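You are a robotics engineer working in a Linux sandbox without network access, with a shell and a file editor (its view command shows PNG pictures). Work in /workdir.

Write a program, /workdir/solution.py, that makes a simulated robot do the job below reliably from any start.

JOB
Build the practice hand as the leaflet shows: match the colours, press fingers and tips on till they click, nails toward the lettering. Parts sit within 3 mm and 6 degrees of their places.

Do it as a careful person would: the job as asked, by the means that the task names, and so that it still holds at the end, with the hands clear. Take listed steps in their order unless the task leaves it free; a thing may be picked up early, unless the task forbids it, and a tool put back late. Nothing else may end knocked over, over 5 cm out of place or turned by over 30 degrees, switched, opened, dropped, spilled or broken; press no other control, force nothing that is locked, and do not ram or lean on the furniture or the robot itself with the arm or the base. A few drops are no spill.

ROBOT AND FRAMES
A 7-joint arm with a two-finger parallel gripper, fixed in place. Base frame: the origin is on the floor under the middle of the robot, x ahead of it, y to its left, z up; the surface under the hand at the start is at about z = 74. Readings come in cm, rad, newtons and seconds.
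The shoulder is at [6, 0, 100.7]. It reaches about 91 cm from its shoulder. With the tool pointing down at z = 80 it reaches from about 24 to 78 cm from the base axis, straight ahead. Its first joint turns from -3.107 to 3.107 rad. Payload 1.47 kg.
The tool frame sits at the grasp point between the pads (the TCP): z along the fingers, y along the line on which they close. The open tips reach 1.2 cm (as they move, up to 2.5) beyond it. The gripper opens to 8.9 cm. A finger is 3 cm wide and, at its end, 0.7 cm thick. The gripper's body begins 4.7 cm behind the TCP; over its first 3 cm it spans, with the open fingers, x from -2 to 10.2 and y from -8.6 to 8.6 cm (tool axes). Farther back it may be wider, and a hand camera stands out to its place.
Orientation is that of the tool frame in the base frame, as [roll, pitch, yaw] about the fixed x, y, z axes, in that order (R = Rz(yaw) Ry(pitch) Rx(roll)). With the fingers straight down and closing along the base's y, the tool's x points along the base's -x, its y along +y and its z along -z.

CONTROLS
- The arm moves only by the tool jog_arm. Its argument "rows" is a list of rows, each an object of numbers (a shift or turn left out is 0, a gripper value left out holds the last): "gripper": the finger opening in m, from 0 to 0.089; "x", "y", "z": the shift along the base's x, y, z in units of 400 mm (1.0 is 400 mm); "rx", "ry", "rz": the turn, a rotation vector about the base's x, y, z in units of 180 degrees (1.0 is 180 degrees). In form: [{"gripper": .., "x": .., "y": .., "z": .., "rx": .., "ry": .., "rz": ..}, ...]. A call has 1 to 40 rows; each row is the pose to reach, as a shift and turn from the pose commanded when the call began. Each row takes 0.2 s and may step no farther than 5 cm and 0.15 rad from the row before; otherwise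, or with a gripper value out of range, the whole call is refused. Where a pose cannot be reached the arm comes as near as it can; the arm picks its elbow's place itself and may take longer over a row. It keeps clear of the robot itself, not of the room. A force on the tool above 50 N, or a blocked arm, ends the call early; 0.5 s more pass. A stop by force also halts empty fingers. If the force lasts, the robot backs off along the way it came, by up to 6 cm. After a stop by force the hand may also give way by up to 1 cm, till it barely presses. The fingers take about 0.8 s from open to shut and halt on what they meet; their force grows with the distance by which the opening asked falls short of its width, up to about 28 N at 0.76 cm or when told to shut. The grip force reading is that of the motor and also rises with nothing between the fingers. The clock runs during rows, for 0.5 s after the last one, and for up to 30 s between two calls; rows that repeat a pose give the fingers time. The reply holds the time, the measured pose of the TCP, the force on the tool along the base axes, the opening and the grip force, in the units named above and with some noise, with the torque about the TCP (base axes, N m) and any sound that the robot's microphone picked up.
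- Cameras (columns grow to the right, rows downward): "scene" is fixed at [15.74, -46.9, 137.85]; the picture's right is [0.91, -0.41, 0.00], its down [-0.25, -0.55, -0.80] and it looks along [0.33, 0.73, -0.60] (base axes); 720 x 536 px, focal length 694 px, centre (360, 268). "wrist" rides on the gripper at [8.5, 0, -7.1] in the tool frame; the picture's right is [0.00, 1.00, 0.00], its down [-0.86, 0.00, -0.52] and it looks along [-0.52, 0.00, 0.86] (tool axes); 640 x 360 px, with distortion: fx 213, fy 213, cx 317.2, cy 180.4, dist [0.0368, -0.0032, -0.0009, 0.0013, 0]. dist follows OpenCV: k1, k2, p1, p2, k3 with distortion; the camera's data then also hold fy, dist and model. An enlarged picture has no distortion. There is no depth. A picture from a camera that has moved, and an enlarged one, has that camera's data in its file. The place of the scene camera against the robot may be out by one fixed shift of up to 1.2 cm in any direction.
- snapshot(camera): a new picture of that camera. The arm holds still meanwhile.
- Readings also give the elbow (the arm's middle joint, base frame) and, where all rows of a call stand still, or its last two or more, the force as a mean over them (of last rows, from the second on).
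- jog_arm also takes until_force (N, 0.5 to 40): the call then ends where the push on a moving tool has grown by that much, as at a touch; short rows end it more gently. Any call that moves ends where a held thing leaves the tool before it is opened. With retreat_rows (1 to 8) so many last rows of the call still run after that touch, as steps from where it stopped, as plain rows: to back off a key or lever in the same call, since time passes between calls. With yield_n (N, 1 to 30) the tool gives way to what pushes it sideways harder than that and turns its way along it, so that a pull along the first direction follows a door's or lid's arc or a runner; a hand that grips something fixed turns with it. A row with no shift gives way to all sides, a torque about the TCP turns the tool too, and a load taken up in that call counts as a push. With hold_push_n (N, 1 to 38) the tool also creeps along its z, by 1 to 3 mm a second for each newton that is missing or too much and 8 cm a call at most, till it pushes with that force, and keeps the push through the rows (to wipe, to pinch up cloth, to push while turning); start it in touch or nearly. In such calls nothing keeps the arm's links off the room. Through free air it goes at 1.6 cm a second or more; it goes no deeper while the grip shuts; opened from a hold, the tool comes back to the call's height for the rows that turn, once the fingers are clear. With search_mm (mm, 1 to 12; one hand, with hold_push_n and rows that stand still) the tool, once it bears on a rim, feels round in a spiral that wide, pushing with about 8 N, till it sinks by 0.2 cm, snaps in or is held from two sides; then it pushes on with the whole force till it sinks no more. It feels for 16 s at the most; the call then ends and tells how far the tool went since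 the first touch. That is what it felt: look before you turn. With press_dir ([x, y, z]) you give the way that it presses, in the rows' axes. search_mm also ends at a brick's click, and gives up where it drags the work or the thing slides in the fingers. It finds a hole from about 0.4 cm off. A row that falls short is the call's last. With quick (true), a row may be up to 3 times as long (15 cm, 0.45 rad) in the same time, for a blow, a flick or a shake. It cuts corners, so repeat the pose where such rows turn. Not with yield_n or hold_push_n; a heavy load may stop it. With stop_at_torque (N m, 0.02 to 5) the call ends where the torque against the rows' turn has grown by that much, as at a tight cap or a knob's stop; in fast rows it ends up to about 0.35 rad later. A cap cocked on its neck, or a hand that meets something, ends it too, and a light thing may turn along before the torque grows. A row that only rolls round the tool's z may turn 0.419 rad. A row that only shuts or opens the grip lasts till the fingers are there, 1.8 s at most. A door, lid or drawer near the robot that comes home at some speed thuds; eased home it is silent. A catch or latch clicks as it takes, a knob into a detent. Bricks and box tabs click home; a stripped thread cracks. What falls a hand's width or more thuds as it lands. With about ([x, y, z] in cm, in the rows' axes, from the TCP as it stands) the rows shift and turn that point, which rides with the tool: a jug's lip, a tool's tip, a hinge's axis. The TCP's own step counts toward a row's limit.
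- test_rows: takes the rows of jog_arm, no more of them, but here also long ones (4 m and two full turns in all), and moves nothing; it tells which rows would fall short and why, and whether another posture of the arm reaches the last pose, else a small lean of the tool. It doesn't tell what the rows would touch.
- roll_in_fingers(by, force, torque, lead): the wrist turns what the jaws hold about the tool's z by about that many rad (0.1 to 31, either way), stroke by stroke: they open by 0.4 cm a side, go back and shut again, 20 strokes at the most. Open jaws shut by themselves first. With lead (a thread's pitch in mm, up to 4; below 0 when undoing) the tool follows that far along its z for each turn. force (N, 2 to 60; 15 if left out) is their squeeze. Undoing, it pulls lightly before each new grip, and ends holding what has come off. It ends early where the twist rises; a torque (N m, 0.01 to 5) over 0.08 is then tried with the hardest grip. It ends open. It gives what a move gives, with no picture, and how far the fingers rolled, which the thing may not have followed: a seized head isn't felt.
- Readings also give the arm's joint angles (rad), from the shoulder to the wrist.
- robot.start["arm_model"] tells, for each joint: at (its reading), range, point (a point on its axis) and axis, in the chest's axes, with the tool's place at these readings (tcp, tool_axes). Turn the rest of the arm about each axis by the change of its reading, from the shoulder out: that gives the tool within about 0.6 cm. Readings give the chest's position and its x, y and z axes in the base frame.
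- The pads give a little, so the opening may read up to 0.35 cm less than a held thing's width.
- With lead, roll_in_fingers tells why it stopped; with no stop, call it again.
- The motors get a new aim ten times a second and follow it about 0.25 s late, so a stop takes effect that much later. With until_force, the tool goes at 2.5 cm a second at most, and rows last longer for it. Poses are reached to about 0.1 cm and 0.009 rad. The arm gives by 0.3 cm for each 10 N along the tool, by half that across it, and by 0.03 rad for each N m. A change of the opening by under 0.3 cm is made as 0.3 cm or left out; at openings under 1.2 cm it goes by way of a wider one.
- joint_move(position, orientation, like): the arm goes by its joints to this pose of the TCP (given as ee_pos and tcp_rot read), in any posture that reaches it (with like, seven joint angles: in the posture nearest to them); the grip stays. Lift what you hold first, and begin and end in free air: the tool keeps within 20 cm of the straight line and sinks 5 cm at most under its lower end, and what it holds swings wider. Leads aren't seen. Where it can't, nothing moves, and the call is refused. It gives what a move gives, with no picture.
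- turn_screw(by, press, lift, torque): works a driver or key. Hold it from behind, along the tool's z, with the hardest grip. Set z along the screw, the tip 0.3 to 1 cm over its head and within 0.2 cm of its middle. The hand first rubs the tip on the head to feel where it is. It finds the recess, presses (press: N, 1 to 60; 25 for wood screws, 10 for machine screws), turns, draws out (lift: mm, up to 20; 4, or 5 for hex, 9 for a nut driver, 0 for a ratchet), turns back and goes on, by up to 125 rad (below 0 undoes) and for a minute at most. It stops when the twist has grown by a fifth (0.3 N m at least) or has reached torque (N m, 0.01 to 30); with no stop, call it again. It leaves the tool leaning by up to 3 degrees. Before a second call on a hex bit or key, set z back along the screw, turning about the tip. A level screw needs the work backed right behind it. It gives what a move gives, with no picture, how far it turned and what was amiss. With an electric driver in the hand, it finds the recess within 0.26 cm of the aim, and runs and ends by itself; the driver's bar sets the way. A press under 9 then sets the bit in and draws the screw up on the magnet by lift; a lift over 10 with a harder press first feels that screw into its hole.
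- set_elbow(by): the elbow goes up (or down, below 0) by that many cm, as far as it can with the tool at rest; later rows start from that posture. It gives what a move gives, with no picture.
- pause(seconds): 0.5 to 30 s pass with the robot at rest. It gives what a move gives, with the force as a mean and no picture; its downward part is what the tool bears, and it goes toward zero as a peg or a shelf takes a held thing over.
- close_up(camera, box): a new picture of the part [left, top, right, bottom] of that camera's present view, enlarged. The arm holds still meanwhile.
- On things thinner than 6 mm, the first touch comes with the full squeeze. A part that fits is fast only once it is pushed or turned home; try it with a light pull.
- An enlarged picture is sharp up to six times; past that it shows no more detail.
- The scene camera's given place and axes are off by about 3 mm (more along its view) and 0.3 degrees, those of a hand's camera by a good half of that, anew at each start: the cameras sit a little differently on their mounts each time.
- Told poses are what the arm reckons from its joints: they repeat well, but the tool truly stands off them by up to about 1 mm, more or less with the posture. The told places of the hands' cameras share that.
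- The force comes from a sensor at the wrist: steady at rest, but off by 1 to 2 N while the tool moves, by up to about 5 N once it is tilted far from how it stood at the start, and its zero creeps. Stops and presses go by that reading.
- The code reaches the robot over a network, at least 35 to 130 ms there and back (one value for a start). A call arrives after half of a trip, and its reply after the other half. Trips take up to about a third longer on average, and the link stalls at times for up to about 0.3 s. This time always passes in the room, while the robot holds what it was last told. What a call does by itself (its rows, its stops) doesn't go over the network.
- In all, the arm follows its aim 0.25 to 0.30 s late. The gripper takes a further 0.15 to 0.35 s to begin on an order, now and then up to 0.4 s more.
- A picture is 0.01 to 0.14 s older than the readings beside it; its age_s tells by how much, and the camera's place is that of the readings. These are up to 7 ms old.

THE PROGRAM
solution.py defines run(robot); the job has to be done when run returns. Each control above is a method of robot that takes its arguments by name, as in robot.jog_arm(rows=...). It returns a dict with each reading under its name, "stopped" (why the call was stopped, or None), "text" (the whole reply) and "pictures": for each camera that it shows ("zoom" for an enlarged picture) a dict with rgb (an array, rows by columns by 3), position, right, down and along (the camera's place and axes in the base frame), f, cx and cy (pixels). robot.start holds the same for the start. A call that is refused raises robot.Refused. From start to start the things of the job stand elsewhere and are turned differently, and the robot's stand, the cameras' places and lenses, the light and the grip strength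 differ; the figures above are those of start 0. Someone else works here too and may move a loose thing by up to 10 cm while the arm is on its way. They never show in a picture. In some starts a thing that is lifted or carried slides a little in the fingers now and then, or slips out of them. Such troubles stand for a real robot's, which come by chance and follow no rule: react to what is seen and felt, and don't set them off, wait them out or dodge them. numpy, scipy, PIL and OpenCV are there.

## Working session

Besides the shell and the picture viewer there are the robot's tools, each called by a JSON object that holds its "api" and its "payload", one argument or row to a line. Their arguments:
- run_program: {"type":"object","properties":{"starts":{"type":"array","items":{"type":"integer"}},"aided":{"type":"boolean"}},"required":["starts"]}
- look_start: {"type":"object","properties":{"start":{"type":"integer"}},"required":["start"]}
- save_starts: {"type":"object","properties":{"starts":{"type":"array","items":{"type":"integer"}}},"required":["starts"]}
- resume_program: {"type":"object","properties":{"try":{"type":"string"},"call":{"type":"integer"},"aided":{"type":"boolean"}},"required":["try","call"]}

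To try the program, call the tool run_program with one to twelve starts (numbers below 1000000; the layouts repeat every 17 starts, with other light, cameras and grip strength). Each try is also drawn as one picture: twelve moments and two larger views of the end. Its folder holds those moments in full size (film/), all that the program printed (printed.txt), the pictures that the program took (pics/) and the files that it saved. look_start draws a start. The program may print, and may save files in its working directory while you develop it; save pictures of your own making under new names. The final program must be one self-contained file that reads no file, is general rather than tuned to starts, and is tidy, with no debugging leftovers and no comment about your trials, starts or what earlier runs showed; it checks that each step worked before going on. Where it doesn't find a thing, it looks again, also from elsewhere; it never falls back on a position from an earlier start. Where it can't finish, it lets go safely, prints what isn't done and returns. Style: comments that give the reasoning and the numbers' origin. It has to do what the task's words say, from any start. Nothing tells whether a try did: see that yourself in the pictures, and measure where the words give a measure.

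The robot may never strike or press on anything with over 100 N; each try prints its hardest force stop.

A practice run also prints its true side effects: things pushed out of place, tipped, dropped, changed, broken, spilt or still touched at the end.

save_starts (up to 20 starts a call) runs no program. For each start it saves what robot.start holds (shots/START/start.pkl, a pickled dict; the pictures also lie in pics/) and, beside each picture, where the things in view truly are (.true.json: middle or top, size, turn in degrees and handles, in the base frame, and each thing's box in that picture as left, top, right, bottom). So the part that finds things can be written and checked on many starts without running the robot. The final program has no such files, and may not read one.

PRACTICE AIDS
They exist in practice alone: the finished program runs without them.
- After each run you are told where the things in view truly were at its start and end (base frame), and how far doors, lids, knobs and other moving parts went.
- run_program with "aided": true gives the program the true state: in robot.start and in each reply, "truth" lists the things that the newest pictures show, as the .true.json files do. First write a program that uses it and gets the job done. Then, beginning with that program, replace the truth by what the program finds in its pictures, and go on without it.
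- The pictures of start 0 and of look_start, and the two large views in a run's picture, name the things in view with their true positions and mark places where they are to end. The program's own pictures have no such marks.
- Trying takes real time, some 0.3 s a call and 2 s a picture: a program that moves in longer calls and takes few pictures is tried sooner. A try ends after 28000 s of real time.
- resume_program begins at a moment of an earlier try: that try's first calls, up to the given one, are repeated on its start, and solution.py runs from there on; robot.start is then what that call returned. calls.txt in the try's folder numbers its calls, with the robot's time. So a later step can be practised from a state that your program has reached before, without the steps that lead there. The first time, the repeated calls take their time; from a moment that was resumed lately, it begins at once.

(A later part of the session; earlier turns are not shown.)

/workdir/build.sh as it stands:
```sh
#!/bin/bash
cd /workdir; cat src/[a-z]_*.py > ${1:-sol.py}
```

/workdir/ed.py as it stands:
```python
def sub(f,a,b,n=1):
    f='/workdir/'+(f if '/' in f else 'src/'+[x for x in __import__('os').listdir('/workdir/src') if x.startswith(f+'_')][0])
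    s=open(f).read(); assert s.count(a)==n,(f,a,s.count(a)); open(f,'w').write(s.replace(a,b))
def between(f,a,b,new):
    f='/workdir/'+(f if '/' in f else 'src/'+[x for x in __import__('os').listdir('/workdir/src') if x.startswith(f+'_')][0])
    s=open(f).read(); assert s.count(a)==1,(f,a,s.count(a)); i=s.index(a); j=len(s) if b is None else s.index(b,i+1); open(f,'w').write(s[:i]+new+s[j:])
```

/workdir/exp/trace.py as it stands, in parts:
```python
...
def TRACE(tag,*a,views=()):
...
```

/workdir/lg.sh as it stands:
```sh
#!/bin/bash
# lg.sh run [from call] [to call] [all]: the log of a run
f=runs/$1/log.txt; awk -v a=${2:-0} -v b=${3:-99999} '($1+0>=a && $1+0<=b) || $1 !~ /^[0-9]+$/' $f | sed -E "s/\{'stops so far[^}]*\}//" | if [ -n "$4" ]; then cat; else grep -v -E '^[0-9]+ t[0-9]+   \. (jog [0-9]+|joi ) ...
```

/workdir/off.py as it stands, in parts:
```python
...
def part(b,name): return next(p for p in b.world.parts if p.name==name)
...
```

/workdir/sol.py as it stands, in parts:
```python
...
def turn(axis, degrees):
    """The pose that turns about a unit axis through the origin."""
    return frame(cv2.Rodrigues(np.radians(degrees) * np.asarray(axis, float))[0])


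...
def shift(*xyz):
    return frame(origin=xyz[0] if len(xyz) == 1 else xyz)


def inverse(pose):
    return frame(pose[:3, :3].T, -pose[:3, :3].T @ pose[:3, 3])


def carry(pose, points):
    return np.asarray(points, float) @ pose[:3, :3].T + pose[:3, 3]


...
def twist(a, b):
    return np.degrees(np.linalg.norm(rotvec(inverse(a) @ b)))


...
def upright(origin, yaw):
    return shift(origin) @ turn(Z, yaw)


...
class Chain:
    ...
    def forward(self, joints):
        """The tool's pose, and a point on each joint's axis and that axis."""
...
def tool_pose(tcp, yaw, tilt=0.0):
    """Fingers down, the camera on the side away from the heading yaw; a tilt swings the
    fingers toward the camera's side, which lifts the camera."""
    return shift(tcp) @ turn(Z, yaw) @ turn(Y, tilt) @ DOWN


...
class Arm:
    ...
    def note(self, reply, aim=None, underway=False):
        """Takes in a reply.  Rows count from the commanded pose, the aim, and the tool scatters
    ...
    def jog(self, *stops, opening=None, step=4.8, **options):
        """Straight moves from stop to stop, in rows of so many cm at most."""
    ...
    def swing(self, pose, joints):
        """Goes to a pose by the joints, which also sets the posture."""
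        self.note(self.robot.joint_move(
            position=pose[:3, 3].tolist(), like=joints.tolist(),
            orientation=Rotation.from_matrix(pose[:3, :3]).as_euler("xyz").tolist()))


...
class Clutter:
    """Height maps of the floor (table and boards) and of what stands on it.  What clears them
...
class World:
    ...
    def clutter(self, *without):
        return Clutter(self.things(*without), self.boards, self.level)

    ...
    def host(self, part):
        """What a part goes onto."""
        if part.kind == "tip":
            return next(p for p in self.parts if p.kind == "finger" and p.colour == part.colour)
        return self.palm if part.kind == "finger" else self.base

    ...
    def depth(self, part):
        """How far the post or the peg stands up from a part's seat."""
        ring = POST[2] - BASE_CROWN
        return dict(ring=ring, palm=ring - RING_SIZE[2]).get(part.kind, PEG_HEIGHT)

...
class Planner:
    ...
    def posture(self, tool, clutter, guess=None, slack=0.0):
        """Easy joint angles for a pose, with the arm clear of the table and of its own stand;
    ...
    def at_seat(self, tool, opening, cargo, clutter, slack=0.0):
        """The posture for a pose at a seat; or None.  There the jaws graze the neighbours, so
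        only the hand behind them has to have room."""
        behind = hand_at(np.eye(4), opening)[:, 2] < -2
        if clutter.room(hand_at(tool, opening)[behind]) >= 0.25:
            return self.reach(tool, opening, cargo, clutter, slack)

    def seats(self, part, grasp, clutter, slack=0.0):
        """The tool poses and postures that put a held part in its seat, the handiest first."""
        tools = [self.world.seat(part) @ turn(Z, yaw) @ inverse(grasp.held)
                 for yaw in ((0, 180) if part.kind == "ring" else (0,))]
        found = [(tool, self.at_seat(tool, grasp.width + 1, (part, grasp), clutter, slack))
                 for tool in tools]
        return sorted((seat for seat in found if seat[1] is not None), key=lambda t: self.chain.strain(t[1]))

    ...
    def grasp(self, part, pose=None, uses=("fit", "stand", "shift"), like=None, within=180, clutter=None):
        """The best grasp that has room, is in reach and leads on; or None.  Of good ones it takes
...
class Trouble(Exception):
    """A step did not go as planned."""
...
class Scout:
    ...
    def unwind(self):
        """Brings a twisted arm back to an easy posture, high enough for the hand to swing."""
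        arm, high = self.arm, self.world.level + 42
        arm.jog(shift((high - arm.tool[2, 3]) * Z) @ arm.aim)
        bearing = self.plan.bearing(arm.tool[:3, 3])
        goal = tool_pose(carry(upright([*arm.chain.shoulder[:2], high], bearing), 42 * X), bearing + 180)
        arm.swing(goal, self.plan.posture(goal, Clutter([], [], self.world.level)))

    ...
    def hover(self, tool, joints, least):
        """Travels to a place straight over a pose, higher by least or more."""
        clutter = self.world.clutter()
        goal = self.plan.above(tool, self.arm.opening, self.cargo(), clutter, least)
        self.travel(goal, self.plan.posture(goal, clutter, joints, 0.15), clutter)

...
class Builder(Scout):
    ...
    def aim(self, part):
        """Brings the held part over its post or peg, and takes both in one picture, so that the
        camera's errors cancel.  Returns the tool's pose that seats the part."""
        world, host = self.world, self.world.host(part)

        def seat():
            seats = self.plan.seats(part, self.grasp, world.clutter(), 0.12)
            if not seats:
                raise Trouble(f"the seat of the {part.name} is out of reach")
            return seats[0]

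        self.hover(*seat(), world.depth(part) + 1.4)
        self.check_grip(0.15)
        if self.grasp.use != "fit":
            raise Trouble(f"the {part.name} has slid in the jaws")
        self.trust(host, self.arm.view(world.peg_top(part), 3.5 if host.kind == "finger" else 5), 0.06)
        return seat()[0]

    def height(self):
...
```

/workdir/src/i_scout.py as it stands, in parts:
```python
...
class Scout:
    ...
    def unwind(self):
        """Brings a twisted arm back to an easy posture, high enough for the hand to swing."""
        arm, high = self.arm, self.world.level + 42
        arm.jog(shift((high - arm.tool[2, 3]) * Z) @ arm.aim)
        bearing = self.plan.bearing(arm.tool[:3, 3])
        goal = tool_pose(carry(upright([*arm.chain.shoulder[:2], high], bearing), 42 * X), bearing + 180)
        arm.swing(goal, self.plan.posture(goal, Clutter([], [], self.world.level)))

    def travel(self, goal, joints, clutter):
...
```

```bash
cd /workdir; cat > /tmp/e.py <<'E'
from ed import *
sub('h','''    def seats(self, part, grasp, clutter, slack=0.0):
        """The tool poses and postures that put a held part in its seat, the handiest first."""
        tools = [self.world.seat(part) @ turn(Z, yaw) @ inverse(grasp.held)
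                 for yaw in ((0, 180) if part.kind == "ring" else (0,))]
        found = [(tool, self.at_seat(tool, grasp.width + 1, (part, grasp), clutter, slack))
                 for tool in tools]
''','''    def seatings(self, part, grasp):
        """The tool poses that put a held part in its seat; the ring goes on either way round."""
        return [self.world.seat(part) @ turn(Z, yaw) @ inverse(grasp.held)
                for yaw in ((0, 180) if part.kind == "ring" else (0,))]

    def seats(self, part, grasp, clutter, slack=0.0):
        """Those seatings that are in reach, each with its posture, the handiest first."""
        found = [(tool, self.at_seat(tool, grasp.width + 1, (part, grasp), clutter, slack))
                 for tool in self.seatings(part, grasp)]
''')
sub('j','''        world, host = self.world, self.world.host(part)

        def seat():
            seats = self.plan.seats(part, self.grasp, world.clutter(), 0.12)
            if not seats:
                raise Trouble(f"the seat of the {part.name} is out of reach")
            return seats[0]

        self.hover(*seat(), world.depth(part) + 1.4)
''','''        world, host = self.world, self.world.host(part)
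        seats = self.plan.seats(part, self.grasp, world.clutter(), 0.12)
        if not seats:
            raise Trouble(f"the seat of the {part.name} is out of reach")
        self.hover(*seats[0], world.depth(part) + 1.4)
''')
sub('j','''        return seat()[0]
''','''        return min(self.plan.seatings(part, self.grasp), key=lambda tool: twist(tool, self.arm.tool))
''')
sub('i','''        arm, high = self.arm, self.world.level + 42
        arm.jog(shift((high - arm.tool[2, 3]) * Z) @ arm.aim)
''','''        arm, chain, high = self.arm, self.arm.chain, self.world.level + 42
        arm.jog(shift((high - arm.tool[2, 3]) * Z) @ arm.aim)
        # A move by the joints is refused while one of them is at its stop.
        arm.jog(chain.forward(np.clip(arm.joints, chain.low + 0.3, chain.high - 0.3))[0])
''')
sub('i','''carry(upright([*arm.chain.shoulder[:2], high], bearing)''','''carry(upright([*chain.shoulder[:2], high], bearing)''')
E
./x /tmp/e.py; for r in 315 316 317; do echo == $r; grep -n PRINT runs/043_start$r/log.txt | cut -c1-200; done
```

```text
== 315
249:199 t228 PRINT Trying again: too little room to take the red tip that way
486:379 t440 PRINT Trying again: the green finger has moved
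1137:888 t1032 PRINT The hand is built.
== 316
81:71 t77 PRINT Trying again: the ring has slipped from the jaws
306:237 t270 PRINT Trying again: the jaws missed the red tip
342:263 t306 PRINT Trying again: the red tip has moved
838:648 t770 PRINT Trying again: the orange tip has slipped from the jaws
1245:977 t1144 PRINT The hand is built.
== 317
69:66 t74 PRINT Trying again: the ring has moved
1192:932 t1124 PRINT The hand is built.
```

```bash
cd /workdir; ./lg.sh 043_start315 188 215 all | cut -c1-170 | head -50; echo; ./lg.sh 043_start316 225 265 | cut -c1-170 | head -40
```

```text
191 t221   . jog 3  [25.28 37.82 87.34] F [0.0 -0.1 -0.1] o 3.17 0.00   
191 t221  travelled 3 [0.9 -0.0 0.2 2.4 0.0 0.8 -2.6] [-0.5 -0.0 0.5 0.0 0.0 -0.0 -0.0]
192 t222   . pau  {'seconds': 0.5} [25.27 37.87 87.32] F [0.1 0.0 0.1] o 3.17 0.00   
195 t222 confirm red tip q 0.95 v2 moved [-0.08 -0.03 -0.11] 5.6 T(0) d[-0.06 0.04 0.02] tilt 91/93 yaw -46/-51
195 t222 confirm purple tip q 0.68 v2 moved [-0.10 -0.02 -0.02] 1.4 T(0) d[-0.05 -0.03 0.03] tilt 92/92 yaw 101/104
195 t222 cfm green finger q 0.92 v1 moved [-0.07 0.01 -0.01] 12.7 T(0) d[0.02 0.03 0.01] tilt 92/91 yaw -94/86
195 t222 cfm orange tip q 0.73 v2 moved [-0.04 -0.04 -0.02] 4.2 T(0) d[-0.04 0.03 -0.00] tilt 92/91 yaw 175/174
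195 t222 cfm blue finger q 0.91 v2 moved [-0.04 -0.04 -0.02] 4.7 T(0) d[-0.11 -0.03 -0.01] tilt 92/91 yaw -46/44
195 t222 cfm purple finger q 0.70 v2 moved [-0.05 -0.01 -0.02] 7.1 T(0) d[-0.04 -0.00 0.03] tilt 89/92 yaw 80/-110
195 t222 grasp red tip stand merit -1.17 lean 46 camz -0.72 w 2.12 open 3.32 q [1.2 0.1 -0.0 2.6 -2.6 0.4 -0.3]
196 t224   . jog 1  [25.27 37.86 87.32] F [0.0 0.0 0.1] o 3.17 0.10   
197 t226   . jog 11  [24.69 37.39 80.84] F [-0.2 0.3 0.0] o 3.17 0.10   
197 t226  travelled 11 [1.2 0.0 -0.0 2.6 -2.5 0.4 -0.4] [-0.7 0.0 0.7 0.0 0.0 0.0 -0.0]
198 t228   . pau  {'seconds': 0.5} [24.69 37.39 80.84] F [-0.1 0.2 -0.1] o 3.17 0.00   
199 t228 confirm red tip q 0.75 v1 moved [0.03 -0.05 0.04] 2.1 T(0) d[-0.02 -0.01 0.06] tilt 92/93 yaw -50/-51
199 t228 PRINT Trying again: too little room to take the red tip that way
199 t228   == step red tip 2 cpu 24
200 t232   . jog 13  [25.68 34.62 85.07] F [0.1 0.3 -0.1] o 3.17 0.00   
201 t235   . jog 13  [20.83 32.84 87.24] F [0.5 -0.1 -0.3] o 3.17 0.20   
201 t235  travelled 26 [1.2 -0.4 0.0 2.8 -0.2 0.5 0.5] [-0.3 -0.0 0.3 0.0 0.2 -0.0 -0.2]
202 t236   . pau  {'seconds': 0.5} [20.82 32.86 87.23] F [0.1 -0.1 0.0] o 3.17 0.10   
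206 t238   . jog 3  [25.12 37.60 87.27] F [0.3 0.0 0.2] o 3.17 0.00   
206 t238  travelled 3 [1.1 -0.0 -0.0 2.4 -0.0 0.8 0.3] [-0.3 0.0 0.3 -0.0 0.0 0.0 -0.0]
207 t239   . pau  {'seconds': 0.5} [25.08 37.58 87.24] F [0.0 0.0 0.0] o 3.17 0.10   
210 t239 confirm red tip q 0.94 v2 moved [-0.01 0.04 -0.03] 1.3 T(0) d[-0.03 0.03 0.03] tilt 93/93 yaw -55/-51
210 t239 cfm blue tip q 0.85 v2 moved [0.04 -0.06 -0.06] 1.4 T(0) d[0.09 -0.00 0.07] tilt 91/92 yaw 78/73
210 t239 cfm orange tip q 0.85 v2 moved [0.06 -0.04 0.01] 5.1 T(0) d[0.02 -0.01 0.01] tilt 92/91 yaw 172/174
210 t239 cfm blue finger q 0.98 v2 moved [0.06 -0.06 -0.02] 6.5 T(0) d[-0.05 -0.09 -0.02] tilt 91/91 yaw -46/44
210 t239 cfm purple finger q 0.82 v1 moved [0.06 0.03 0.02] 3.6 T(0) d[0.02 0.03 0.05] tilt 91/92 yaw 78/-110
210 t239 grasp red tip shift merit -3.98 lean 7 camz -0.12 w 2.12 open 3.32 q [1.1 0.3 -0.0 2.2 0.1 0.7 0.2]
211 t241   . jog 1  [25.08 37.59 87.24] F [0.0 0.1 0.0] o 3.17 0.00   
212 t242   . jog 4  [26.31 39.13 80.15] F [-0.1 0.0 -0.1] o 3.17 0.10   
212 t242 cfm travelled 4 [1.1 0.2 -0.0 2.2 0.0 0.8 0.2] [-0.3 0.0 0.3 -0.0 -0.1 0.0 0.1]
213 t244   . pau  {'seconds': 0.5} [26.29 39.10 80.13] F [0.1 0.3 -0.2] o 3.17 0.10   
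214 t244 confirm red tip q 0.92 v1 moved [0.00 0.01 0.03] 3.2 T(0) d[-0.03 0.04 0.06] tilt 92/93 yaw -48/-51
214 t244 grasp red tip shift merit -3.98 lean 8 camz -0.15 w 2.12 open 3.32 q [1.1 0.3 -0.0 2.2 0.1 0.8 0.2]
215 t245   . jog 1  [26.36 39.21 80.13] F [0.2 0.0 -0.1] o 3.17 0.00   

225 t259   . jog 8  [61.52 -13.74 87.20] F [-0.2 1.1 0.4] o 3.16 0.00   
226 t260   . pau  {'seconds': 0.5} [61.49 -13.76 87.16] F [-0.2 0.8 0.2] o 3.16 0.00   
229 t260 confirm red tip q 0.82 v1 moved [-0.07 -0.05 0.02] 3.4 T(0) d[0.02 0.00 0.04] tilt 0/0 yaw -138/-135
229 t260 grasp red tip fit merit -0.44 lean 0 camz -0.00 w 2.12 open 3.32 q [-0.1 0.5 -0.2 1.9 0.2 0.7 2.0]
230 t261   . jog 1  [61.49 -13.76 87.16] F [0.1 1.2 0.1] o 3.16 0.10   
231 t263   . jog 3  [57.19 -17.99 81.85] F [0.3 0.8 0.7] o 3.16 0.10   
232 t264   . pau  {'seconds': 0.5} [57.10 -17.93 81.86] F [0.0 1.2 0.2] o 3.16 0.10   
233 t264 confirm red tip q 0.77 v1 moved [0.03 -0.03 -0.02] 4.1 T(0) d[0.05 -0.03 0.02] tilt 0/0 yaw -134/-135
233 t264 grasp red tip fit merit -0.44 lean 0 camz 0.00 w 2.12 open 3.32 q [-0.1 0.5 -0.2 1.9 0.2 0.7 1.9]
234 t265   . jog 1  [57.14 -17.93 81.76] F [-0.4 0.6 0.0] o 3.16 0.10   
235 t268   . jog 11 {'until_force': 4.0} [57.16 -17.97 76.69] F [0.1 0.8 0.1] o 3.16 0.10   
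236 t269   . jog 1  [57.16 -17.96 76.70] F [-0.1 1.0 0.4] o 0.00 22.90   
237 t270   . jog 1  [57.16 -17.96 76.70] F [0.2 0.7 0.3] o 3.29 0.10   
237 t270 PRINT Trying again: the jaws missed the red tip
237 t270   == step red tip 4 cpu 25
238 t272   . jog 3  [57.24 -18.02 81.67] F [-0.1 1.0 0.6] o 3.29 0.00   
239 t275   . jog 11  [59.38 -6.37 84.74] F [-0.3 0.7 0.4] o 3.29 0.00   
240 t278   . jog 11  [58.79 5.27 87.78] F [0.1 0.9 0.9] o 3.29 0.10   
241 t279   . set  {'by': 2.875974166473185} [58.80 5.29 87.77] F [0.2 1.0 0.4] o 3.29 0.20   {'out of reach, approached as far as the arm can': 'row 1'}
241 t279 elbow 0.88 [-0.35 0.05 0.39 -0.00 -0.17 0.02 0.12]
242 t282   . jog 11  [55.45 16.38 90.76] F [0.2 0.9 0.3] o 3.29 0.10   
243 t283   . set  {'by': 2.9873092929403953} [55.46 16.37 90.77] F [0.3 1.4 0.0] o 3.29 0.10   {'out of reach, approached as far as the arm can': 'row 1'}
243 t283 elbow 0.99 [-0.42 0.07 0.48 -0.00 -0.17 0.02 0.12]
244 t286   . jog 10  [50.36 25.43 93.47] F [0.1 0.9 0.4] o 3.29 0.20   
244 t286  travelled 43 [0.3 0.2 0.2 1.9 0.0 1.1 -2.3] [-0.7 0.1 0.8 -0.0 -0.3 0.0 0.2]
245 t287   . pau  {'seconds': 0.5} [50.37 25.43 93.47] F [0.3 1.2 0.5] o 3.29 0.10   
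247 t287 confirm red finger q 0.99 v1 moved [0.08 -0.02 0.00] 0.4 T(0) d[-0.04 0.00 -0.11] tilt 0/0 yaw -17/-93
248 t288   . set  {'by': 2.876215533337515} [50.37 25.42 93.47] F [0.1 1.2 0.5] o 3.29 0.00   {'out of reach, approached as far as the arm can': 'row 1'}
248 t288 elbow 0.88 [-0.50 0.07 0.56 -0.00 -0.17 0.01 0.12]
249 t290   . jog 9  [57.50 0.42 89.98] F [0.3 0.7 0.6] o 3.29 0.10   
250 t292   . jog 8  [52.37 -22.61 87.15] F [0.3 0.8 0.4] o 3.29 0.10   
251 t294   . pau  {'seconds': 0.5} [52.40 -22.56 87.13] F [-0.1 0.7 0.4] o 3.29 0.00   
254 t294 confirm red tip q 0.00 v1 moved [-0.00 -0.00 -0.00] 0.0 T(0) d[9.15 1.07 0.02] tilt 0/0 yaw -134/-121
254 t294 recognise red tip [0.67, 0.67, 0.56, 0.37] T(0) d[-0.55 0.20 -0.76] tilt 85/0 yaw -93/-121 at [11.7 -43.6 1.1]
254 t294 grasp red tip stand merit -0.88 lean 46 camz -0.72 w 2.12 open 3.32 q [-0.6 0.2 0.1 2.5 2.2 0.5 0.4]
255 t295   . jog 1  [52.40 -22.56 87.13] F [0.1 0.7 0.6] o 3.29 0.10   
256 t298   . jog 11  [53.74 -18.30 85.81] F [-0.2 0.5 0.8] o 3.29 0.00   
257 t301   . jog 11  [51.93 -18.39 83.60] F [0.1 0.8 0.5] o 3.29 0.00   
258 t303   . jog 10  [46.69 -19.08 80.10] F [-0.1 0.7 0.7] o 3.29 0.00   
259 t304   . pau  {'seconds': 0.5} [46.74 -19.10 80.12] F [0.2 0.8 1.0] o 3.29 0.00   
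```

```bash
cd /workdir; ./mk.sh "palm" runs/043_start323 71; cat mk.sh; ls runs/043_start323/state | head -30 | tr '\n' ' '
```

```text
#!/bin/bash
# mk.sh [STOP part name] [resume run] [call]: dev build with tracing into solution.py
cd /workdir; ./build.sh; 
( cat sol.py exp/trace.py; echo "STOP='$1'"; echo "FAULT=${FAULT:-None}"; if [ -n "$2" ]; then echo "RESUME=('$2',$3)"; else echo "RESUME=None"; fi ) > solution.py; python3 -c "import ast;ast.parse(open('solution.py').read())"
0.pkl 102.pkl 122.pkl 131.pkl 134.pkl 153.pkl 162.pkl 165.pkl 186.pkl 193.pkl 217.pkl 225.pkl 246.pkl 260.pkl 276.pkl 279.pkl 301.pkl 309.pkl 329.pkl 345.pkl 348.pkl 369.pkl 377.pkl 397.pkl 411.pkl 414.pkl 435.pkl 444.pkl 46.pkl 465.pkl 
```

{"api": "resume_program", "payload": {
  "try": "043_start323",
  "call": 71,
  "aided": true
}}

```text
start 323: the program crashed; ended at 80 s after 0 calls; force stops 0; side effects: ph cuff is still touched; picture: runs/044_start323/film.png
truly, at the start (base frame, cm): hand base middle [44.6, 25.9, 76.7], turned -130.0 degrees; wrist ring middle [55.6, 42.6, 75.5], turned 13.0 degrees; plastic palm middle [54.2, 54.1, 79.8], turned -83.0 degrees; plastic thumb middle [52.5, 1.3, 75.8], turned -45.0 degrees; red nailed fingertip middle [48.2, -0.4, 75.7], turned 47.0 degrees; orange pegged finger middle [39.0, 1.1, 75.7], turned 152.0 degrees; orange nailed fingertip middle [49.1, -5.4, 75.6], turned -12.0 degrees; green pegged finger middle [54.8, 7.4, 75.7], turned -150.0 degrees; green nailed fingertip middle [50.5, -11.1, 74.9], turned 48.0 degrees; blue pegged finger middle [55.8, -3.0, 77.7], turned -90.0 degrees; blue nailed fingertip middle [42.8, 11.9, 75.6], turned 88.0 degrees; purple pegged finger middle [50.8, 6.0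, 76.7], turned -90.0 degrees; purple nailed fingertip middle [55.1, -13.2, 74.7], turned 38.0 degrees; parts board middle [48.0, 3.0, 74.8], turned -90.0 degrees
truly, at the end (base frame, cm): hand base middle [44.6, 25.9, 76.7], turned -130.0 degrees; wrist ring middle [44.6, 25.9, 80.6], turned -101.0 degrees; plastic palm middle [54.2, 54.1, 79.8], turned -83.0 degrees; plastic thumb middle [52.5, 1.3, 75.8], turned -45.0 degrees; red nailed fingertip middle [48.2, -0.4, 75.7], turned 47.0 degrees; orange pegged finger middle [39.0, 1.1, 75.7], turned 152.0 degrees; orange nailed fingertip middle [49.1, -5.4, 75.6], turned -12.0 degrees; green pegged finger middle [54.8, 7.4, 75.7], turned -150.0 degrees; green nailed fingertip middle [50.5, -11.1, 74.9], turned 48.0 degrees; blue pegged finger middle [55.8, -3.0, 77.7], turned -90.0 degrees; blue nailed fingertip middle [42.8, 11.9, 75.6], turned 88.0 degrees; purple pegged finger middle [50.8, 6.0, 76.7], turned -90.0 degrees; purple nailed fingertip middle [55.1, -13.2, 74.7], turned 38.0 degrees; parts board middle [48.0, 47.5, 75.2], turned -90.0 degrees; parts board middle [48.0, 3.0, 74.8], turned -90.0 degrees; practice hand leaflet middle [74.7, 16.5, 87.3], turned -83.0 degrees
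Traceback (most recent call last):
  File "solution.py", line 2570, in run
    st=pickle.load(open('/workdir/runs/%s/start.pkl'%RESUME[0],'rb')); robot.start['arm_model']=st['arm_model']; now=dict(robot.start); robot.start.update(st)
                   ~~~~^^^^^^^^^^^^^^^^^^^^^^^^^^^^^^^^^^^^^^^^^^^^^
FileNotFoundError: [Errno 2] No such file or directory: '/workdir/runs/runs/043_start323/start.pkl'
```

```bash
cd /workdir; ./mk.sh "palm" 043_start323 71; tail -3 solution.py
```

```text
STOP='palm'
FAULT=None
RESUME=('043_start323',71)
```

{"api": "resume_program", "payload": {
  "try": "043_start323",
  "call": 71,
  "aided": true
}}

```text
start 323: the program ran to its end; ended at 147 s after 46 calls; force stops 0; side effects: none; picture: runs/045_start323/film.png
truly, at the start (base frame, cm): hand base middle [44.6, 25.9, 76.7], turned -130.0 degrees; wrist ring middle [55.6, 42.6, 75.5], turned 13.0 degrees; plastic palm middle [54.2, 54.1, 79.8], turned -83.0 degrees; plastic thumb middle [52.5, 1.3, 75.8], turned -45.0 degrees; red nailed fingertip middle [48.2, -0.4, 75.7], turned 47.0 degrees; orange pegged finger middle [39.0, 1.1, 75.7], turned 152.0 degrees; orange nailed fingertip middle [49.1, -5.4, 75.6], turned -12.0 degrees; green pegged finger middle [54.8, 7.4, 75.7], turned -150.0 degrees; green nailed fingertip middle [50.5, -11.1, 74.9], turned 48.0 degrees; blue pegged finger middle [55.8, -3.0, 77.7], turned -90.0 degrees; blue nailed fingertip middle [42.8, 11.9, 75.6], turned 88.0 degrees; purple pegged finger middle [50.8, 6.0, 76.7], turned -90.0 degrees; purple nailed fingertip middle [55.1, -13.2, 74.7], turned 38.0 degrees; parts board middle [48.0, 3.0, 74.8], turned -90.0 degrees
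truly, at the end (base frame, cm): hand base middle [44.6, 25.9, 76.7], turned -130.0 degrees; wrist ring middle [44.8, 25.7, 80.1], turned -83.0 degrees; plastic palm middle [54.2, 54.1, 79.8], turned -83.0 degrees; plastic thumb middle [52.5, 1.3, 75.8], turned -45.0 degrees; red nailed fingertip middle [48.2, -0.4, 75.7], turned 47.0 degrees; orange pegged finger middle [39.0, 1.1, 75.7], turned 152.0 degrees; orange nailed fingertip middle [49.1, -5.4, 75.6], turned -12.0 degrees; green pegged finger middle [54.8, 7.4, 75.7], turned -150.0 degrees; green nailed fingertip middle [50.5, -11.1, 74.9], turned 48.0 degrees; blue pegged finger middle [55.8, -3.0, 77.7], turned -90.0 degrees; blue nailed fingertip middle [42.8, 11.9, 75.6], turned 88.0 degrees; purple pegged finger middle [50.8, 6.0, 76.7], turned -90.0 degrees; purple nailed fingertip middle [55.1, -13.2, 74.7], turned 38.0 degrees; parts board middle [48.0, 47.5, 75.2], turned -90.0 degrees; parts board middle [48.0, 3.0, 74.8], turned -90.0 degrees; practice hand leaflet middle [74.7, 16.5, 87.3], turned -83.0 degrees
Trying again: it found no way there; nothing moved
Trying again: it found no way there; nothing moved
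Trying again: it found no way there; nothing moved
Trying again: it found no way there; nothing moved
Trying again: it found no way there; nothing moved
Trying again: it found no way there; nothing moved
Trying again: it found no way there; nothing moved
Trying again: it found no way there; nothing moved
Trying again: it found no way there; nothing moved
Trying again: it found no way there; nothing moved
Giving up: it found no way there; nothing moved
While withdrawing: it found no way there; nothing moved
While withdrawing: it found no way there; nothing moved
Not done: ring, palm, red finger, red tip, orange finger, green finger, blue finger, purple finger, orange tip, green tip, blue tip, purple tip
```

```bash
cd /workdir; cut -c1-420 runs/045_start323/log.txt | head -24
```

```text
71 t0 ==== build ring 1 cpu 1
71 t0   == step ring 2 cpu 1
72 t84   . jog 3  [44.58 25.90 86.20] F [-0.1 0.0 -0.3] o 5.81 27.80   
73 t87   . jog 7  [44.51 25.89 115.11] F [-0.2 -0.1 -0.4] o 5.81 27.50   {'out of reach, approached as far as the arm can': 'row 7 (row 7: joint 7 at its end (1 is at the shoulder); short by 0.9 cm and 0.0 rad)'}
74 t89   . jog 3  [44.56 25.92 115.20] F [-0.1 0.0 -0.2] o 5.81 27.00   
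75 t89   REFUSED joint_move it found no way there; nothing moved {'position': '[40.85 23.43 116.00]', 'like': '[0.59 -0.15 -0.00 1.65 0.00 1.64 0.00]', 'orientation': '[3.14 0.00 0.59]'} [1.22 1.38 -2.58 1.36 1.54 2.60 2.75]
75 t89 PRINT Trying again: it found no way there; nothing moved
75 t89   == step ring 3 cpu 2
76 t91   . jog 1  [44.57 25.80 115.97] F [-0.3 0.1 -0.4] o 5.81 27.50   
77 t92   . jog 1  [44.58 25.80 115.94] F [0.1 0.3 -0.4] o 5.81 27.80   
78 t92   REFUSED joint_move it found no way there; nothing moved {'position': '[40.91 23.34 116.00]', 'like': '[0.59 -0.15 -0.00 1.65 0.00 1.64 0.00]', 'orientation': '[3.14 0.00 0.59]'} [1.21 1.36 -2.58 1.33 1.53 2.60 2.75]
78 t92 PRINT Trying again: it found no way there; nothing moved
78 t92   == step ring 4 cpu 4
79 t94   . jog 1  [44.59 25.81 116.01] F [0.0 0.1 -0.5] o 5.81 27.90   
80 t95   . jog 1  [44.66 25.72 116.00] F [-0.1 0.3 -0.5] o 5.81 27.60   
81 t95   REFUSED joint_move it found no way there; nothing moved {'position': '[40.97 23.26 116.00]', 'like': '[0.59 -0.15 -0.00 1.65 0.00 1.64 0.00]', 'orientation': '[3.14 0.00 0.59]'} [1.21 1.35 -2.58 1.33 1.53 2.60 2.75]
81 t95 PRINT Trying again: it found no way there; nothing moved
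81 t95   == step ring 5 cpu 5
82 t98   . jog 1  [44.66 25.73 116.01] F [-0.1 0.3 -0.2] o 5.81 27.60   
83 t98   . jog 1  [44.66 25.73 116.01] F [0.0 0.3 -0.3] o 5.81 27.90   
84 t98   REFUSED joint_move it found no way there; nothing moved {'position': '[40.96 23.27 116.00]', 'like': '[0.59 -0.15 -0.00 1.65 0.00 1.64 0.00]', 'orientation': '[3.14 0.00 0.59]'} [1.21 1.35 -2.58 1.33 1.53 2.60 2.75]
84 t98 PRINT Trying again: it found no way there; nothing moved
84 t98   == step ring 6 cpu 7
85 t101   . jog 1  [44.66 25.73 116.01] F [-0.1 0.2 -0.4] o 5.81 27.90   
```

```bash
cd /workdir; grep -l -E "\. joi|REFUSED joint" runs/0[2-4]*/log.txt | tr '\n' ' '; cat > /tmp/e.py <<'E'
from ed import *
between('i','''    def unwind(self):''','''    def travel(self''','''    def unwind(self):
        """Brings a twisted arm back to an easy posture, high enough for the hand to swing."""
        arm, high = self.arm, self.world.level + 42
        arm.jog(shift((high - arm.tool[2, 3]) * Z) @ arm.aim)
        # A move by the joints is refused where the tool would stray far, as it does when the elbow
        # has to come round from below.  So that is lifted first, with the last joint off its stops.
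        for _ in range(3):
            arm.jog(arm.chain.forward(np.append(arm.joints[:6], arm.joints[6] / 4))[0])
            arm.note(arm.robot.set_elbow(by=20))
            TRACE("unwound", arm.joints)
        bearing = self.plan.bearing(arm.tool[:3, 3])
        goal = tool_pose(carry(upright([*arm.chain.shoulder[:2], high], bearing), 42 * X), bearing + 180)
        arm.swing(goal, self.plan.posture(goal, Clutter([], [], self.world.level)))

''')
E
./x /tmp/e.py; sed -n '/def unwind/,/def travel/p' src/i_scout.py; cat exp/trace.py | head -80;  ./mk.sh "palm" 043_start323 71
```

```text
runs/030_start13/log.txt runs/031_start170/log.txt runs/031_start172/log.txt runs/033_start197/log.txt runs/034_start207/log.txt runs/034_start211/log.txt runs/041_start300/log.txt runs/041_start308/log.txt runs/043_start316/log.txt runs/043_start323/log.txt runs/045_start323/log.txt     def unwind(self):
        """Brings a twisted arm back to an easy posture, high enough for the hand to swing."""
        arm, high = self.arm, self.world.level + 42
        arm.jog(shift((high - arm.tool[2, 3]) * Z) @ arm.aim)
        # A move by the joints is refused where the tool would stray far, as it does when the elbow
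        # has to come round from below.  So that is lifted first, with the last joint off its stops.
        for _ in range(3):
            arm.jog(arm.chain.forward(np.append(arm.joints[:6], arm.joints[6] / 4))[0])
            arm.note(arm.robot.set_elbow(by=20))
            TRACE("unwound", arm.joints)
        bearing = self.plan.bearing(arm.tool[:3, 3])
        goal = tool_pose(carry(upright([*arm.chain.shoulder[:2], high], bearing), 42 * X), bearing + 180)
        arm.swing(goal, self.plan.posture(goal, Clutter([], [], self.world.level)))

    def travel(self, goal, joints, clutter):


# ======== development harness
import pickle, os, time, traceback, glob
NAMES=lambda p:{'base':'hand base','ring':'wrist ring','palm':'plastic palm'}.get(p.kind) or ('plastic thumb' if p.name=='red finger' else p.colour+(' pegged finger' if p.kind=='finger' else ' nailed fingertip'))
KNOWN=('stopped','time_s','ee_pos','tcp_rot','wrist_force','ft_torque','opening','grip_force','joint angles','elbow','chest position','chest axes','text','truth','pictures',"joints allow a turn about the tool's z of")
class G: faults=0; per=Counter(); rng=None; n=0; truth={}; b=None; log=None; t=0; k=0
def R(x,d=2): return '['+' '.join(('%.'+str(d)+'f')%v for v in np.ravel(x))+']'
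def LOG(*a):
    G.log.write('%d t%.0f '%(G.n,G.t)+' '.join(R(x) if isinstance(x,np.ndarray) else '%.2f'%x if isinstance(x,float) else str(x) for x in a)+'\n'); G.log.flush()
class Spy:
    def __init__(s,robot): s.robot,s.start,s.Refused=robot,robot.start,robot.Refused
    def __getattr__(s,name):
        def call(**kw):
            b=G.b
            if FAULT and b and b.holds and b.holds.pose is None and name=='jog_arm' and 'hold_push_n' not in kw and 'gripper' not in kw['rows'][0] and G.faults<FAULT[1] and (kw.get('until_force') is None or b.grasp.use=='fit' and len(kw['rows'])<6):
                k=int(G.rng.geometric(FAULT[0]*(2.5 if b.grasp.use=='fit' else 1)))-1
                if len(FAULT)>2:
                    c=[b.holds.centre(b.arm.aim@b.grasp.held)+40*np.array([r.get(a,0) for a in 'xyz']) for r in kw['rows']]
                    ok=[i for i,x in enumerate(c) if FAULT[2](b.holds,b.grasp.use,np.linalg.norm((x-b.world.base.centre())[:2]),G.per[b.holds.name]) and G.rng.random()<FAULT[0]]
                    k=ok[0] if ok else 999
                if k<len(kw['rows']):
                    G.faults+=1; G.per[b.holds.name]+=1; rows=[dict(r) for r in kw['rows'][:k+3]]
                    for r in rows[k:]: r['gripper']=min(0.089,(b.arm.opening+0.8)/100)
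                    r=call(**dict(kw,rows=rows+rows[-1:])) if k else call(rows=[dict(z=0.0,gripper=rows[0]['gripper'])]*2)
                    LOG('FAULT',b.holds.name,b.grasp.use,'row',k,'of',len(kw['rows']),'thud' in str(r.get('heard')),R(carry(inverse(b.world.base.pose),b.holds.centre(shift(np.array(r['ee_pos'])-b.arm.tool[:3,3])@b.arm.tool@b.grasp.held)),1))
                    r=dict(call(rows=[dict(z=0.0,gripper=0.0)])); r['stopped']='the held thing left the tool'; return r
            try: r=getattr(s.robot,name)(**kw)
            except s.Refused as e: G.n+=1; LOG('  REFUSED',name,e,{k:R(v) for k,v in kw.items() if k!='rows'},R(G.b.arm.joints)); raise
            G.n+=1; G.t=r.get('time_s',G.t)
            for t in r.get('truth') or []: G.truth[t['name']]=dict(t,n=G.n)
            if 'ee_pos' in r:
                o={k:v for k,v in kw.items() if k not in('rows','position','orientation','like','press_dir')}
                LOG('  .',name[:3],len(kw.get('rows',[])) or '',o or '',R(r['ee_pos']),'F',R(r['wrist_force'],1),'o',r['opening'],r['grip_force'],R(r['ft_torque']) if 'hold_push_n' in kw else '',(r['stopped'] or '').replace('the force on the tool changed by as much as was asked','FORCE').split(';')[0][:80],{k:v for k,v in r.items() if k not in KNOWN and not k.startswith('stop') and k!='mean force'} or '')
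                if 'search_mm' in kw: LOG('   text',r['text'][:400].replace('\n',' | '))
            return r
        return call
def vs_truth(part,pose):
    t=G.truth.get(NAMES(part))
    if not t: return ''
    return 'T(%d) d%s tilt %.0f/%d yaw %.0f/%d'%(G.n-t['n'],R(part.centre(pose)-t['centre']),angle(pose[:3,2],Z),t['tilt'],heading(pose[:3,0]),t['yaw'])
def overlay(views,things,tag):
    os.makedirs('ov',exist_ok=True)
    for j,v in enumerate(views):
        im=np.clip(v.rgb[:,:,::-1],0,255).astype(np.uint8).copy()
        for i,(so,T) in enumerate(things):
            try: P,n,c=outline(so,T,v,[t for k,t in enumerate(things) if k!=i])
            except Exception: continue
            for p in v.project(carry(T,P)): im[int(p[1]),int(p[0]):int(p[0])+2]=(255,255,0)
        cv2.imwrite('ov/%04d_%s_%d.jpg'%(G.n,tag.replace(' ','-'),j),im)
def keep(tag,**kw):
    os.makedirs('fits',exist_ok=True); G.k+=1
    kw['views']=[dict(jpg=cv2.imencode('.jpg',np.clip(v.raw[:,:,::-1],0,255).astype(np.uint8),[1,97,cv2.IMWRITE_JPEG_SAMPLING_FACTOR,cv2.IMWRITE_JPEG_SAMPLING_FACTOR_444])[1],f=v.f,c=v.centre,pose=v.pose,hand=getattr(v,'hand_at',None)) for v in kw['views']]
    pickle.dump(dict(kw,state=state(),truth=G.truth),open('fits/%04d_%d_%s.pkl'%(G.n,G.k,tag.replace(' ','-')),'wb'))
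_vi=View.__init__
def _init(s,picture,pose,gains=(1,1,1),hand=()):
    _vi(s,picture,pose,gains,hand); s.raw=picture['rgb']
    if hand and G.b: s.hand_at=(G.b.arm.opening,G.b.arm.tool)
View.__init__=_init
def state():
    b=G.b; w=b.world
    return dict(parts=[{k:v for k,v in vars(p).items() if k not in('solid','probes')} for p in w.parts],boards=[p for _,p in w.boards],fixtures=[p for _,p in w.fixtures],
        mount=b.arm.mount,gains=b.arm.gains,holds=b.holds and b.holds.name,grasp=b.grasp and tuple(b.grasp),tool=b.arm.tool,joints=b.arm.joints,opening=b.arm.opening,n=G.n)
def restore(b,st):
    w=b.world
    for p,d in zip(w.parts,st['parts']): p.right=d['built']; vars(p).update(d)
    w.base.home=w.base.right=True
    w.boards=[(board_solid(B[0]),P) for B,P in zip(BOARDS,st['boards'])]
    w.fixtures=list(zip([pins_solid(*B[1:]) for B in BOARDS]+[leaflet_solid()],st['fixtures']))
    b.arm.mount,b.arm.gains=st['mount'],st['gains']
    b.holds=next((p for p in w.parts if p.name==st['holds']),None); b.grasp=st['grasp'] and Grasp(*st['grasp'])
def TRACE(tag,*a,views=()):
    b=G.b; w=b.world
    if tag=='recognise':
        p,f=a; LOG(tag,p.name,[round(q,2) for q,P in f],vs_truth(p,f[0][1]) if f else '','at',R(carry(inverse(w.base.pose),p.centre(f[0][1])),1) if f and w.base.pose is not None else '')
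    elif tag=='confirm':
        p,P,q=a; LOG(tag if views[0].scale(p.centre())>35 or q<0.7 else 'cfm',p.name,'q',q,'v%d'%len(views),'moved',p.centre(P)-p.centre(),'%.1f'%twist(P,p.pose),vs_truth(p,P))
        if views[0].scale(p.centre())>25 or q<0.7:
            overlay(views[-1:],[(p.solid,P)]+w.things(p)+b.carried(),'c_'+p.name); keep('c_'+p.name,name=p.name,pose=P,views=views)
    elif tag=='held':
```

```bash
cd /workdir; for r in 034_start207 034_start211 041_start300 041_start308 043_start316; do echo == $r; grep -B7 -A1 -E "\. joi|REFUSED joint" runs/$r/log.txt | grep -v cfm | cut -c1-200 | head -12; done
```

```text
== 034_start207
389 t466   . jog 2  [39.05 57.68 79.00] F [0.0 -0.2 0.3] o 0.00 22.70  stopped in row 2: the held thing left the tool 
389 t466 PRINT Trying again: the green finger has slipped from the jaws
389 t466   == step green finger 4 cpu 41
390 t467   . jog 1  [39.05 57.68 79.00] F [-0.2 -0.1 0.4] o 0.00 22.70   
391 t468   . jog 1  [39.05 57.68 79.00] F [-0.3 -0.1 0.2] o 2.48 0.10   
392 t471   . jog 14  [38.94 57.61 98.23] F [-0.3 -0.1 0.0] o 2.48 0.00   {'out of reach, approached as far as the arm can': 'row 11 (row 11: the arm is stretched; short by 2.0 cm and 0.0 rad)'}
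393 t472   . jog 4  [38.90 57.43 99.31] F [-0.1 -0.1 0.3] o 2.48 0.00   {'out of reach, approached as far as the arm can': 'row 1 (row 1: the arm is stretched; short by 3.4 cm and 0.0 rad)'}
394 t474   . joi   [26.91 36.42 116.04] F [-0.6 0.1 0.1] o 2.48 0.00   
395 t476   . jog 6  [35.74 53.08 106.39] F [-0.2 0.1 -0.3] o 2.48 0.20   
== 034_start211
131 t146 PRINT Trying again: the red finger has slipped from the jaws
131 t146   == step red finger 3 cpu 19
132 t147   . jog 1  [48.66 20.34 78.61] F [-0.3 0.7 -0.2] o 0.00 22.80   
133 t148   . jog 1  [48.66 20.34 78.61] F [-0.3 0.7 -0.2] o 2.48 0.10   
134 t149   . jog 1  [48.61 20.31 79.61] F [-0.1 0.8 -0.6] o 2.48 0.10   
135 t153   . jog 14  [48.52 20.33 106.45] F [-0.5 0.8 -0.3] o 2.48 0.00   
136 t154   . jog 2  [48.53 20.25 106.51] F [-0.6 0.6 -0.2] o 2.48 0.10   {'out of reach, approached as far as the arm can': 'row 1 (row 1: the arm is stretched; short by 4.9 cm and 0.0 rad)'}
137 t156   . joi   [43.94 18.02 115.98] F [0.0 0.7 -0.6] o 2.48 0.10   
138 t158   . jog 5  [42.01 17.83 106.74] F [-0.5 0.6 -0.6] o 2.48 0.10   
== 041_start300
0 t0 ==== build ring 1 cpu 0
1 t1   . pau  {'seconds': 0.5} [44.28 -13.52 102.22] F [0.1 -0.1 0.1] o 8.88 0.00   
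3 t2   . jog 2  [44.24 -13.53 104.16] F [0.1 -0.3 -0.2] o 8.88 0.20   
4 t4   . jog 3  [44.29 -13.51 116.10] F [0.0 0.0 -0.2] o 8.88 0.00   
5 t7   . joi   [45.56 -14.00 115.92] F [-0.1 -0.1 -0.1] o 8.88 0.00   
6 t9   . jog 9  [44.58 16.56 107.10] F [0.6 -0.8 0.1] o 8.88 0.00   
== 041_start308
348 t408   . jog 1 {'until_force': 5.0} [39.24 12.10 78.29] F [-0.3 -0.8 0.4] o 1.88 27.80   
349 t410   . jog 11 {'until_force': 3.0} [39.21 12.08 76.75] F [0.1 -0.3 0.4] o 1.88 27.70  stopped in row 8: FORCE 
349 t410 set down [-0.01 -0.03 -0.02]
350 t412   . jog 1  [39.20 12.09 76.75] F [-0.3 -0.1 -0.1] o 2.83 0.00   
351 t413   . jog 4  [39.23 12.06 83.75] F [0.2 -0.5 0.2] o 2.83 0.20   
351 t413   == step green finger 3 cpu 28
352 t416   . jog 7  [39.26 12.17 115.91] F [-0.3 -0.1 0.2] o 2.83 0.10   
353 t419   . joi   [45.46 14.38 115.94] F [-0.2 0.1 0.2] o 2.83 0.10   
354 t422   . jog 11  [42.24 24.91 94.61] F [0.0 0.2 0.2] o 2.83 0.00   
== 043_start316
0 t0 ==== build ring 1 cpu 0
1 t1   . pau  {'seconds': 0.5} [47.33 -2.69 108.43] F [0.1 -0.1 0.0] o 8.87 0.10   
3 t2   . jog 2  [47.30 -2.64 116.03] F [0.0 -0.3 0.1] o 8.87 0.10   
4 t6   . joi   [47.93 -2.63 116.05] F [-0.2 0.1 0.1] o 8.87 0.00   
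5 t8   . jog 8  [40.09 22.28 106.96] F [-0.1 0.3 0.0] o 8.87 0.10   
```

{"api": "resume_program", "payload": {
  "try": "043_start323",
  "call": 71,
  "aided": true
}}

```text
start 323: the program ran to its end; ended at 148 s after 49 calls; force stops 0; side effects: none; picture: runs/046_start323/film.png
truly, at the start (base frame, cm): hand base middle [44.6, 25.9, 76.7], turned -130.0 degrees; wrist ring middle [55.6, 42.6, 75.5], turned 13.0 degrees; plastic palm middle [54.2, 54.1, 79.8], turned -83.0 degrees; plastic thumb middle [52.5, 1.3, 75.8], turned -45.0 degrees; red nailed fingertip middle [48.2, -0.4, 75.7], turned 47.0 degrees; orange pegged finger middle [39.0, 1.1, 75.7], turned 152.0 degrees; orange nailed fingertip middle [49.1, -5.4, 75.6], turned -12.0 degrees; green pegged finger middle [54.8, 7.4, 75.7], turned -150.0 degrees; green nailed fingertip middle [50.5, -11.1, 74.9], turned 48.0 degrees; blue pegged finger middle [55.8, -3.0, 77.7], turned -90.0 degrees; blue nailed fingertip middle [42.8, 11.9, 75.6], turned 88.0 degrees; purple pegged finger middle [50.8, 6.0, 76.7], turned -90.0 degrees; purple nailed fingertip middle [55.1, -13.2, 74.7], turned 38.0 degrees; parts board middle [48.0, 3.0, 74.8], turned -90.0 degrees
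truly, at the end (base frame, cm): hand base middle [44.6, 25.9, 76.7], turned -130.0 degrees; wrist ring middle [44.6, 25.9, 76.5], turned -130.0 degrees; plastic palm middle [54.2, 54.1, 79.8], turned -83.0 degrees; plastic thumb middle [52.5, 1.3, 75.8], turned -45.0 degrees; red nailed fingertip middle [48.2, -0.4, 75.7], turned 47.0 degrees; orange pegged finger middle [39.0, 1.1, 75.7], turned 152.0 degrees; orange nailed fingertip middle [49.1, -5.4, 75.6], turned -12.0 degrees; green pegged finger middle [54.8, 7.4, 75.7], turned -150.0 degrees; green nailed fingertip middle [50.5, -11.1, 74.9], turned 48.0 degrees; blue pegged finger middle [55.8, -3.0, 77.7], turned -90.0 degrees; blue nailed fingertip middle [42.8, 11.9, 75.6], turned 88.0 degrees; purple pegged finger middle [50.8, 6.0, 76.7], turned -90.0 degrees; purple nailed fingertip middle [55.1, -13.2, 74.7], turned 38.0 degrees; parts board middle [48.0, 47.5, 75.2], turned -90.0 degrees; parts board middle [48.0, 3.0, 74.8], turned -90.0 degrees; practice hand leaflet middle [74.7, 16.5, 87.3], turned -83.0 degrees
```

```bash
cd /workdir; cut -c1-250 runs/046_start323/log.txt | head -22; for r in 041_start308; do grep -E "travelled" runs/$r/log.txt | awk '$1>325 && $1<356' | cut -c1-200; done; ./lg.sh 041_start308 335 352 all
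```

```text
71 t0 ==== build ring 1 cpu 0
71 t0   == step ring 2 cpu 0
72 t84   . jog 3  [44.57 25.88 86.22] F [-0.2 0.1 -0.5] o 5.81 27.80   
73 t86   . jog 7  [44.53 25.89 115.23] F [-0.2 -0.3 -0.4] o 5.81 27.50   {'out of reach, approached as far as the arm can': 'row 7 (row 7: joint 7 at its end (1 is at the shoulder); short by 0.8 cm and 0.0 rad)'}
74 t90   . jog 16  [44.56 25.91 115.12] F [-0.1 0.0 -0.2] o 5.81 27.00   
75 t92   . set  {'by': 20} [44.53 25.93 115.17] F [-0.2 -0.2 -0.2] o 5.81 28.10   {'out of reach, approached as far as the arm can': 'row 1'}
75 t92 unwound [2.03 0.24 -1.64 1.49 0.23 1.67 1.45]
76 t94   . jog 8  [44.52 25.94 115.15] F [-0.4 0.2 -0.6] o 5.81 27.80   
77 t95   . set  {'by': 20} [44.59 25.86 115.17] F [0.0 0.1 -0.5] o 5.81 28.00   {'out of reach, approached as far as the arm can': 'row 1'}
77 t95 unwound [1.96 0.06 -1.42 1.49 0.06 1.66 0.50]
78 t96   . jog 3  [44.51 25.78 115.17] F [0.0 0.0 -0.3] o 5.81 28.00   
79 t97   . set  {'by': 20} [44.53 25.76 115.16] F [0.0 0.3 -0.1] o 5.81 27.90   {'out of reach, approached as far as the arm can': 'row 1'}
79 t97 unwound [1.93 0.03 -1.36 1.50 0.02 1.65 0.15]
80 t100   . joi   [40.94 23.31 115.96] F [0.1 0.0 -0.4] o 5.81 28.40   
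81 t102   . jog 9  [53.26 18.88 98.70] F [-0.1 0.0 0.0] o 5.81 28.30   
82 t105   . jog 9  [55.46 18.07 81.37] F [-0.1 0.0 -0.3] o 5.81 27.90   
82 t105 cfm travelled 18 [0.3 0.4 0.0 2.0 -0.0 0.8 -0.9] [0.1 -0.0 -0.1 0.0 0.1 0.0 -0.1]
83 t106   . pau  {'seconds': 0.5} [55.45 18.04 81.36] F [0.0 0.2 -0.2] o 5.81 27.30   
84 t106 held ring q 1.00 slid [0.01 0.00 0.00] turned [-0.0 -0.5 0.1] T(0) d[0.04 0.04 0.03] tilt 0/2 yaw -15/165
85 t107   . jog 1 {'until_force': 5.0} [55.55 17.99 81.34] F [-0.2 0.1 -0.3] o 5.81 28.30   
86 t111   . jog 22 {'until_force': 3.0} [55.56 17.98 76.31] F [-0.1 0.3 -0.2] o 5.81 27.90  stopped in row 19: FORCE 
86 t111 set down [0.05 -0.00 -0.02]
327 t383  travelled 3 [0.1 -0.3 0.1 2.6 0.0 0.9 -2.2] [-0.4 -0.0 0.4 0.0 0.2 0.0 -0.1]
333 t388  travelled 6 [0.3 -0.1 0.0 2.8 -1.1 0.5 -1.0] [-1.1 -0.2 1.1 0.0 0.4 -0.2 -0.2]
345 t406  travelled 27 [0.9 0.3 0.0 2.5 -1.2 1.1 2.8] [-2.0 -0.9 2.0 0.1 0.5 -0.5 -0.3]
354 t422  travelled 11 [0.7 -0.1 -0.1 2.2 -0.1 1.0 1.3] [-0.3 0.0 0.3 -0.0 0.0 0.0 -0.0]
335 t389 confirm green finger q 0.98 v1 moved [-0.01 -0.02 0.00] 1.1 T(0) d[0.03 0.02 0.02] tilt 91/91 yaw 42/-156
335 t389 grasp green finger stand merit 0.53 lean 31 camz -0.51 w 1.90 open 3.10 q [0.2 0.0 0.0 2.7 -1.3 0.5 -0.8]
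336 t390   . jog 1  [40.67 4.82 80.77] F [-0.1 0.0 0.0] o 3.19 0.10   
337 t392   . jog 7 {'until_force': 4.0} [40.72 4.74 77.78] F [-0.4 0.2 0.4] o 3.19 0.10   
338 t394   . jog 1  [40.68 4.86 77.78] F [-0.3 -0.2 0.2] o 1.88 28.00   
339 t395   . jog 2  [40.71 4.84 79.80] F [-0.1 -0.3 -0.2] o 1.88 27.60   
340 t396   . pau  {'seconds': 0.5} [40.72 4.83 79.79] F [0.0 -0.3 -0.1] o 1.88 27.90   
341 t396 held green finger q 0.98 slid [0.01 0.03 -0.00] turned [0.6 -0.1 0.2] T(0) d[0.04 -0.03 0.03] tilt 91/91 yaw 42/-159
341 t396   == step green finger 2 cpu 27
342 t398   . set  {'by': 2.829024022445651} [40.72 4.83 79.79] F [-0.2 -0.1 -0.1] o 1.88 27.80   {'out of reach, approached as far as the arm can': 'row 1'}
342 t398 elbow 0.83 [-0.72 -0.12 0.73 0.03 0.17 -0.13 -0.12]
343 t401   . jog 14  [40.70 4.88 80.73] F [-0.1 -0.1 0.3] o 1.88 28.00   
344 t403   . set  {'by': 6.788225640628127} [40.70 4.83 80.68] F [-0.1 0.0 -0.3] o 1.88 27.60   {'out of reach, approached as far as the arm can': 'row 1'}
344 t403 elbow 4.79 [-0.25 -0.14 0.24 0.02 0.12 -0.12 -0.08]
345 t406   . jog 13  [39.21 12.09 78.76] F [0.1 -0.6 0.0] o 1.88 27.60   
345 t406  travelled 27 [0.9 0.3 0.0 2.5 -1.2 1.1 2.8] [-2.0 -0.9 2.0 0.1 0.5 -0.5 -0.3]
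346 t407   . pau  {'seconds': 0.5} [39.22 12.08 78.76] F [0.0 -0.7 0.0] o 1.88 28.40   
347 t407 held green finger q 0.98 slid [0.01 -0.02 -0.00] turned [0.8 0.1 -0.2] T(0) d[0.01 -0.03 -0.06] tilt 0/0 yaw -149/126
348 t408   . jog 1 {'until_force': 5.0} [39.24 12.10 78.29] F [-0.3 -0.8 0.4] o 1.88 27.80   
349 t410   . jog 11 {'until_force': 3.0} [39.21 12.08 76.75] F [0.1 -0.3 0.4] o 1.88 27.70  stopped in row 8: FORCE 
349 t410 set down [-0.01 -0.03 -0.02]
350 t412   . jog 1  [39.20 12.09 76.75] F [-0.3 -0.1 -0.1] o 2.83 0.00   
351 t413   . jog 4  [39.23 12.06 83.75] F [0.2 -0.5 0.2] o 2.83 0.20   
351 t413   == step green finger 3 cpu 28
352 t416   . jog 7  [39.26 12.17 115.91] F [-0.3 -0.1 0.2] o 2.83 0.10   
```

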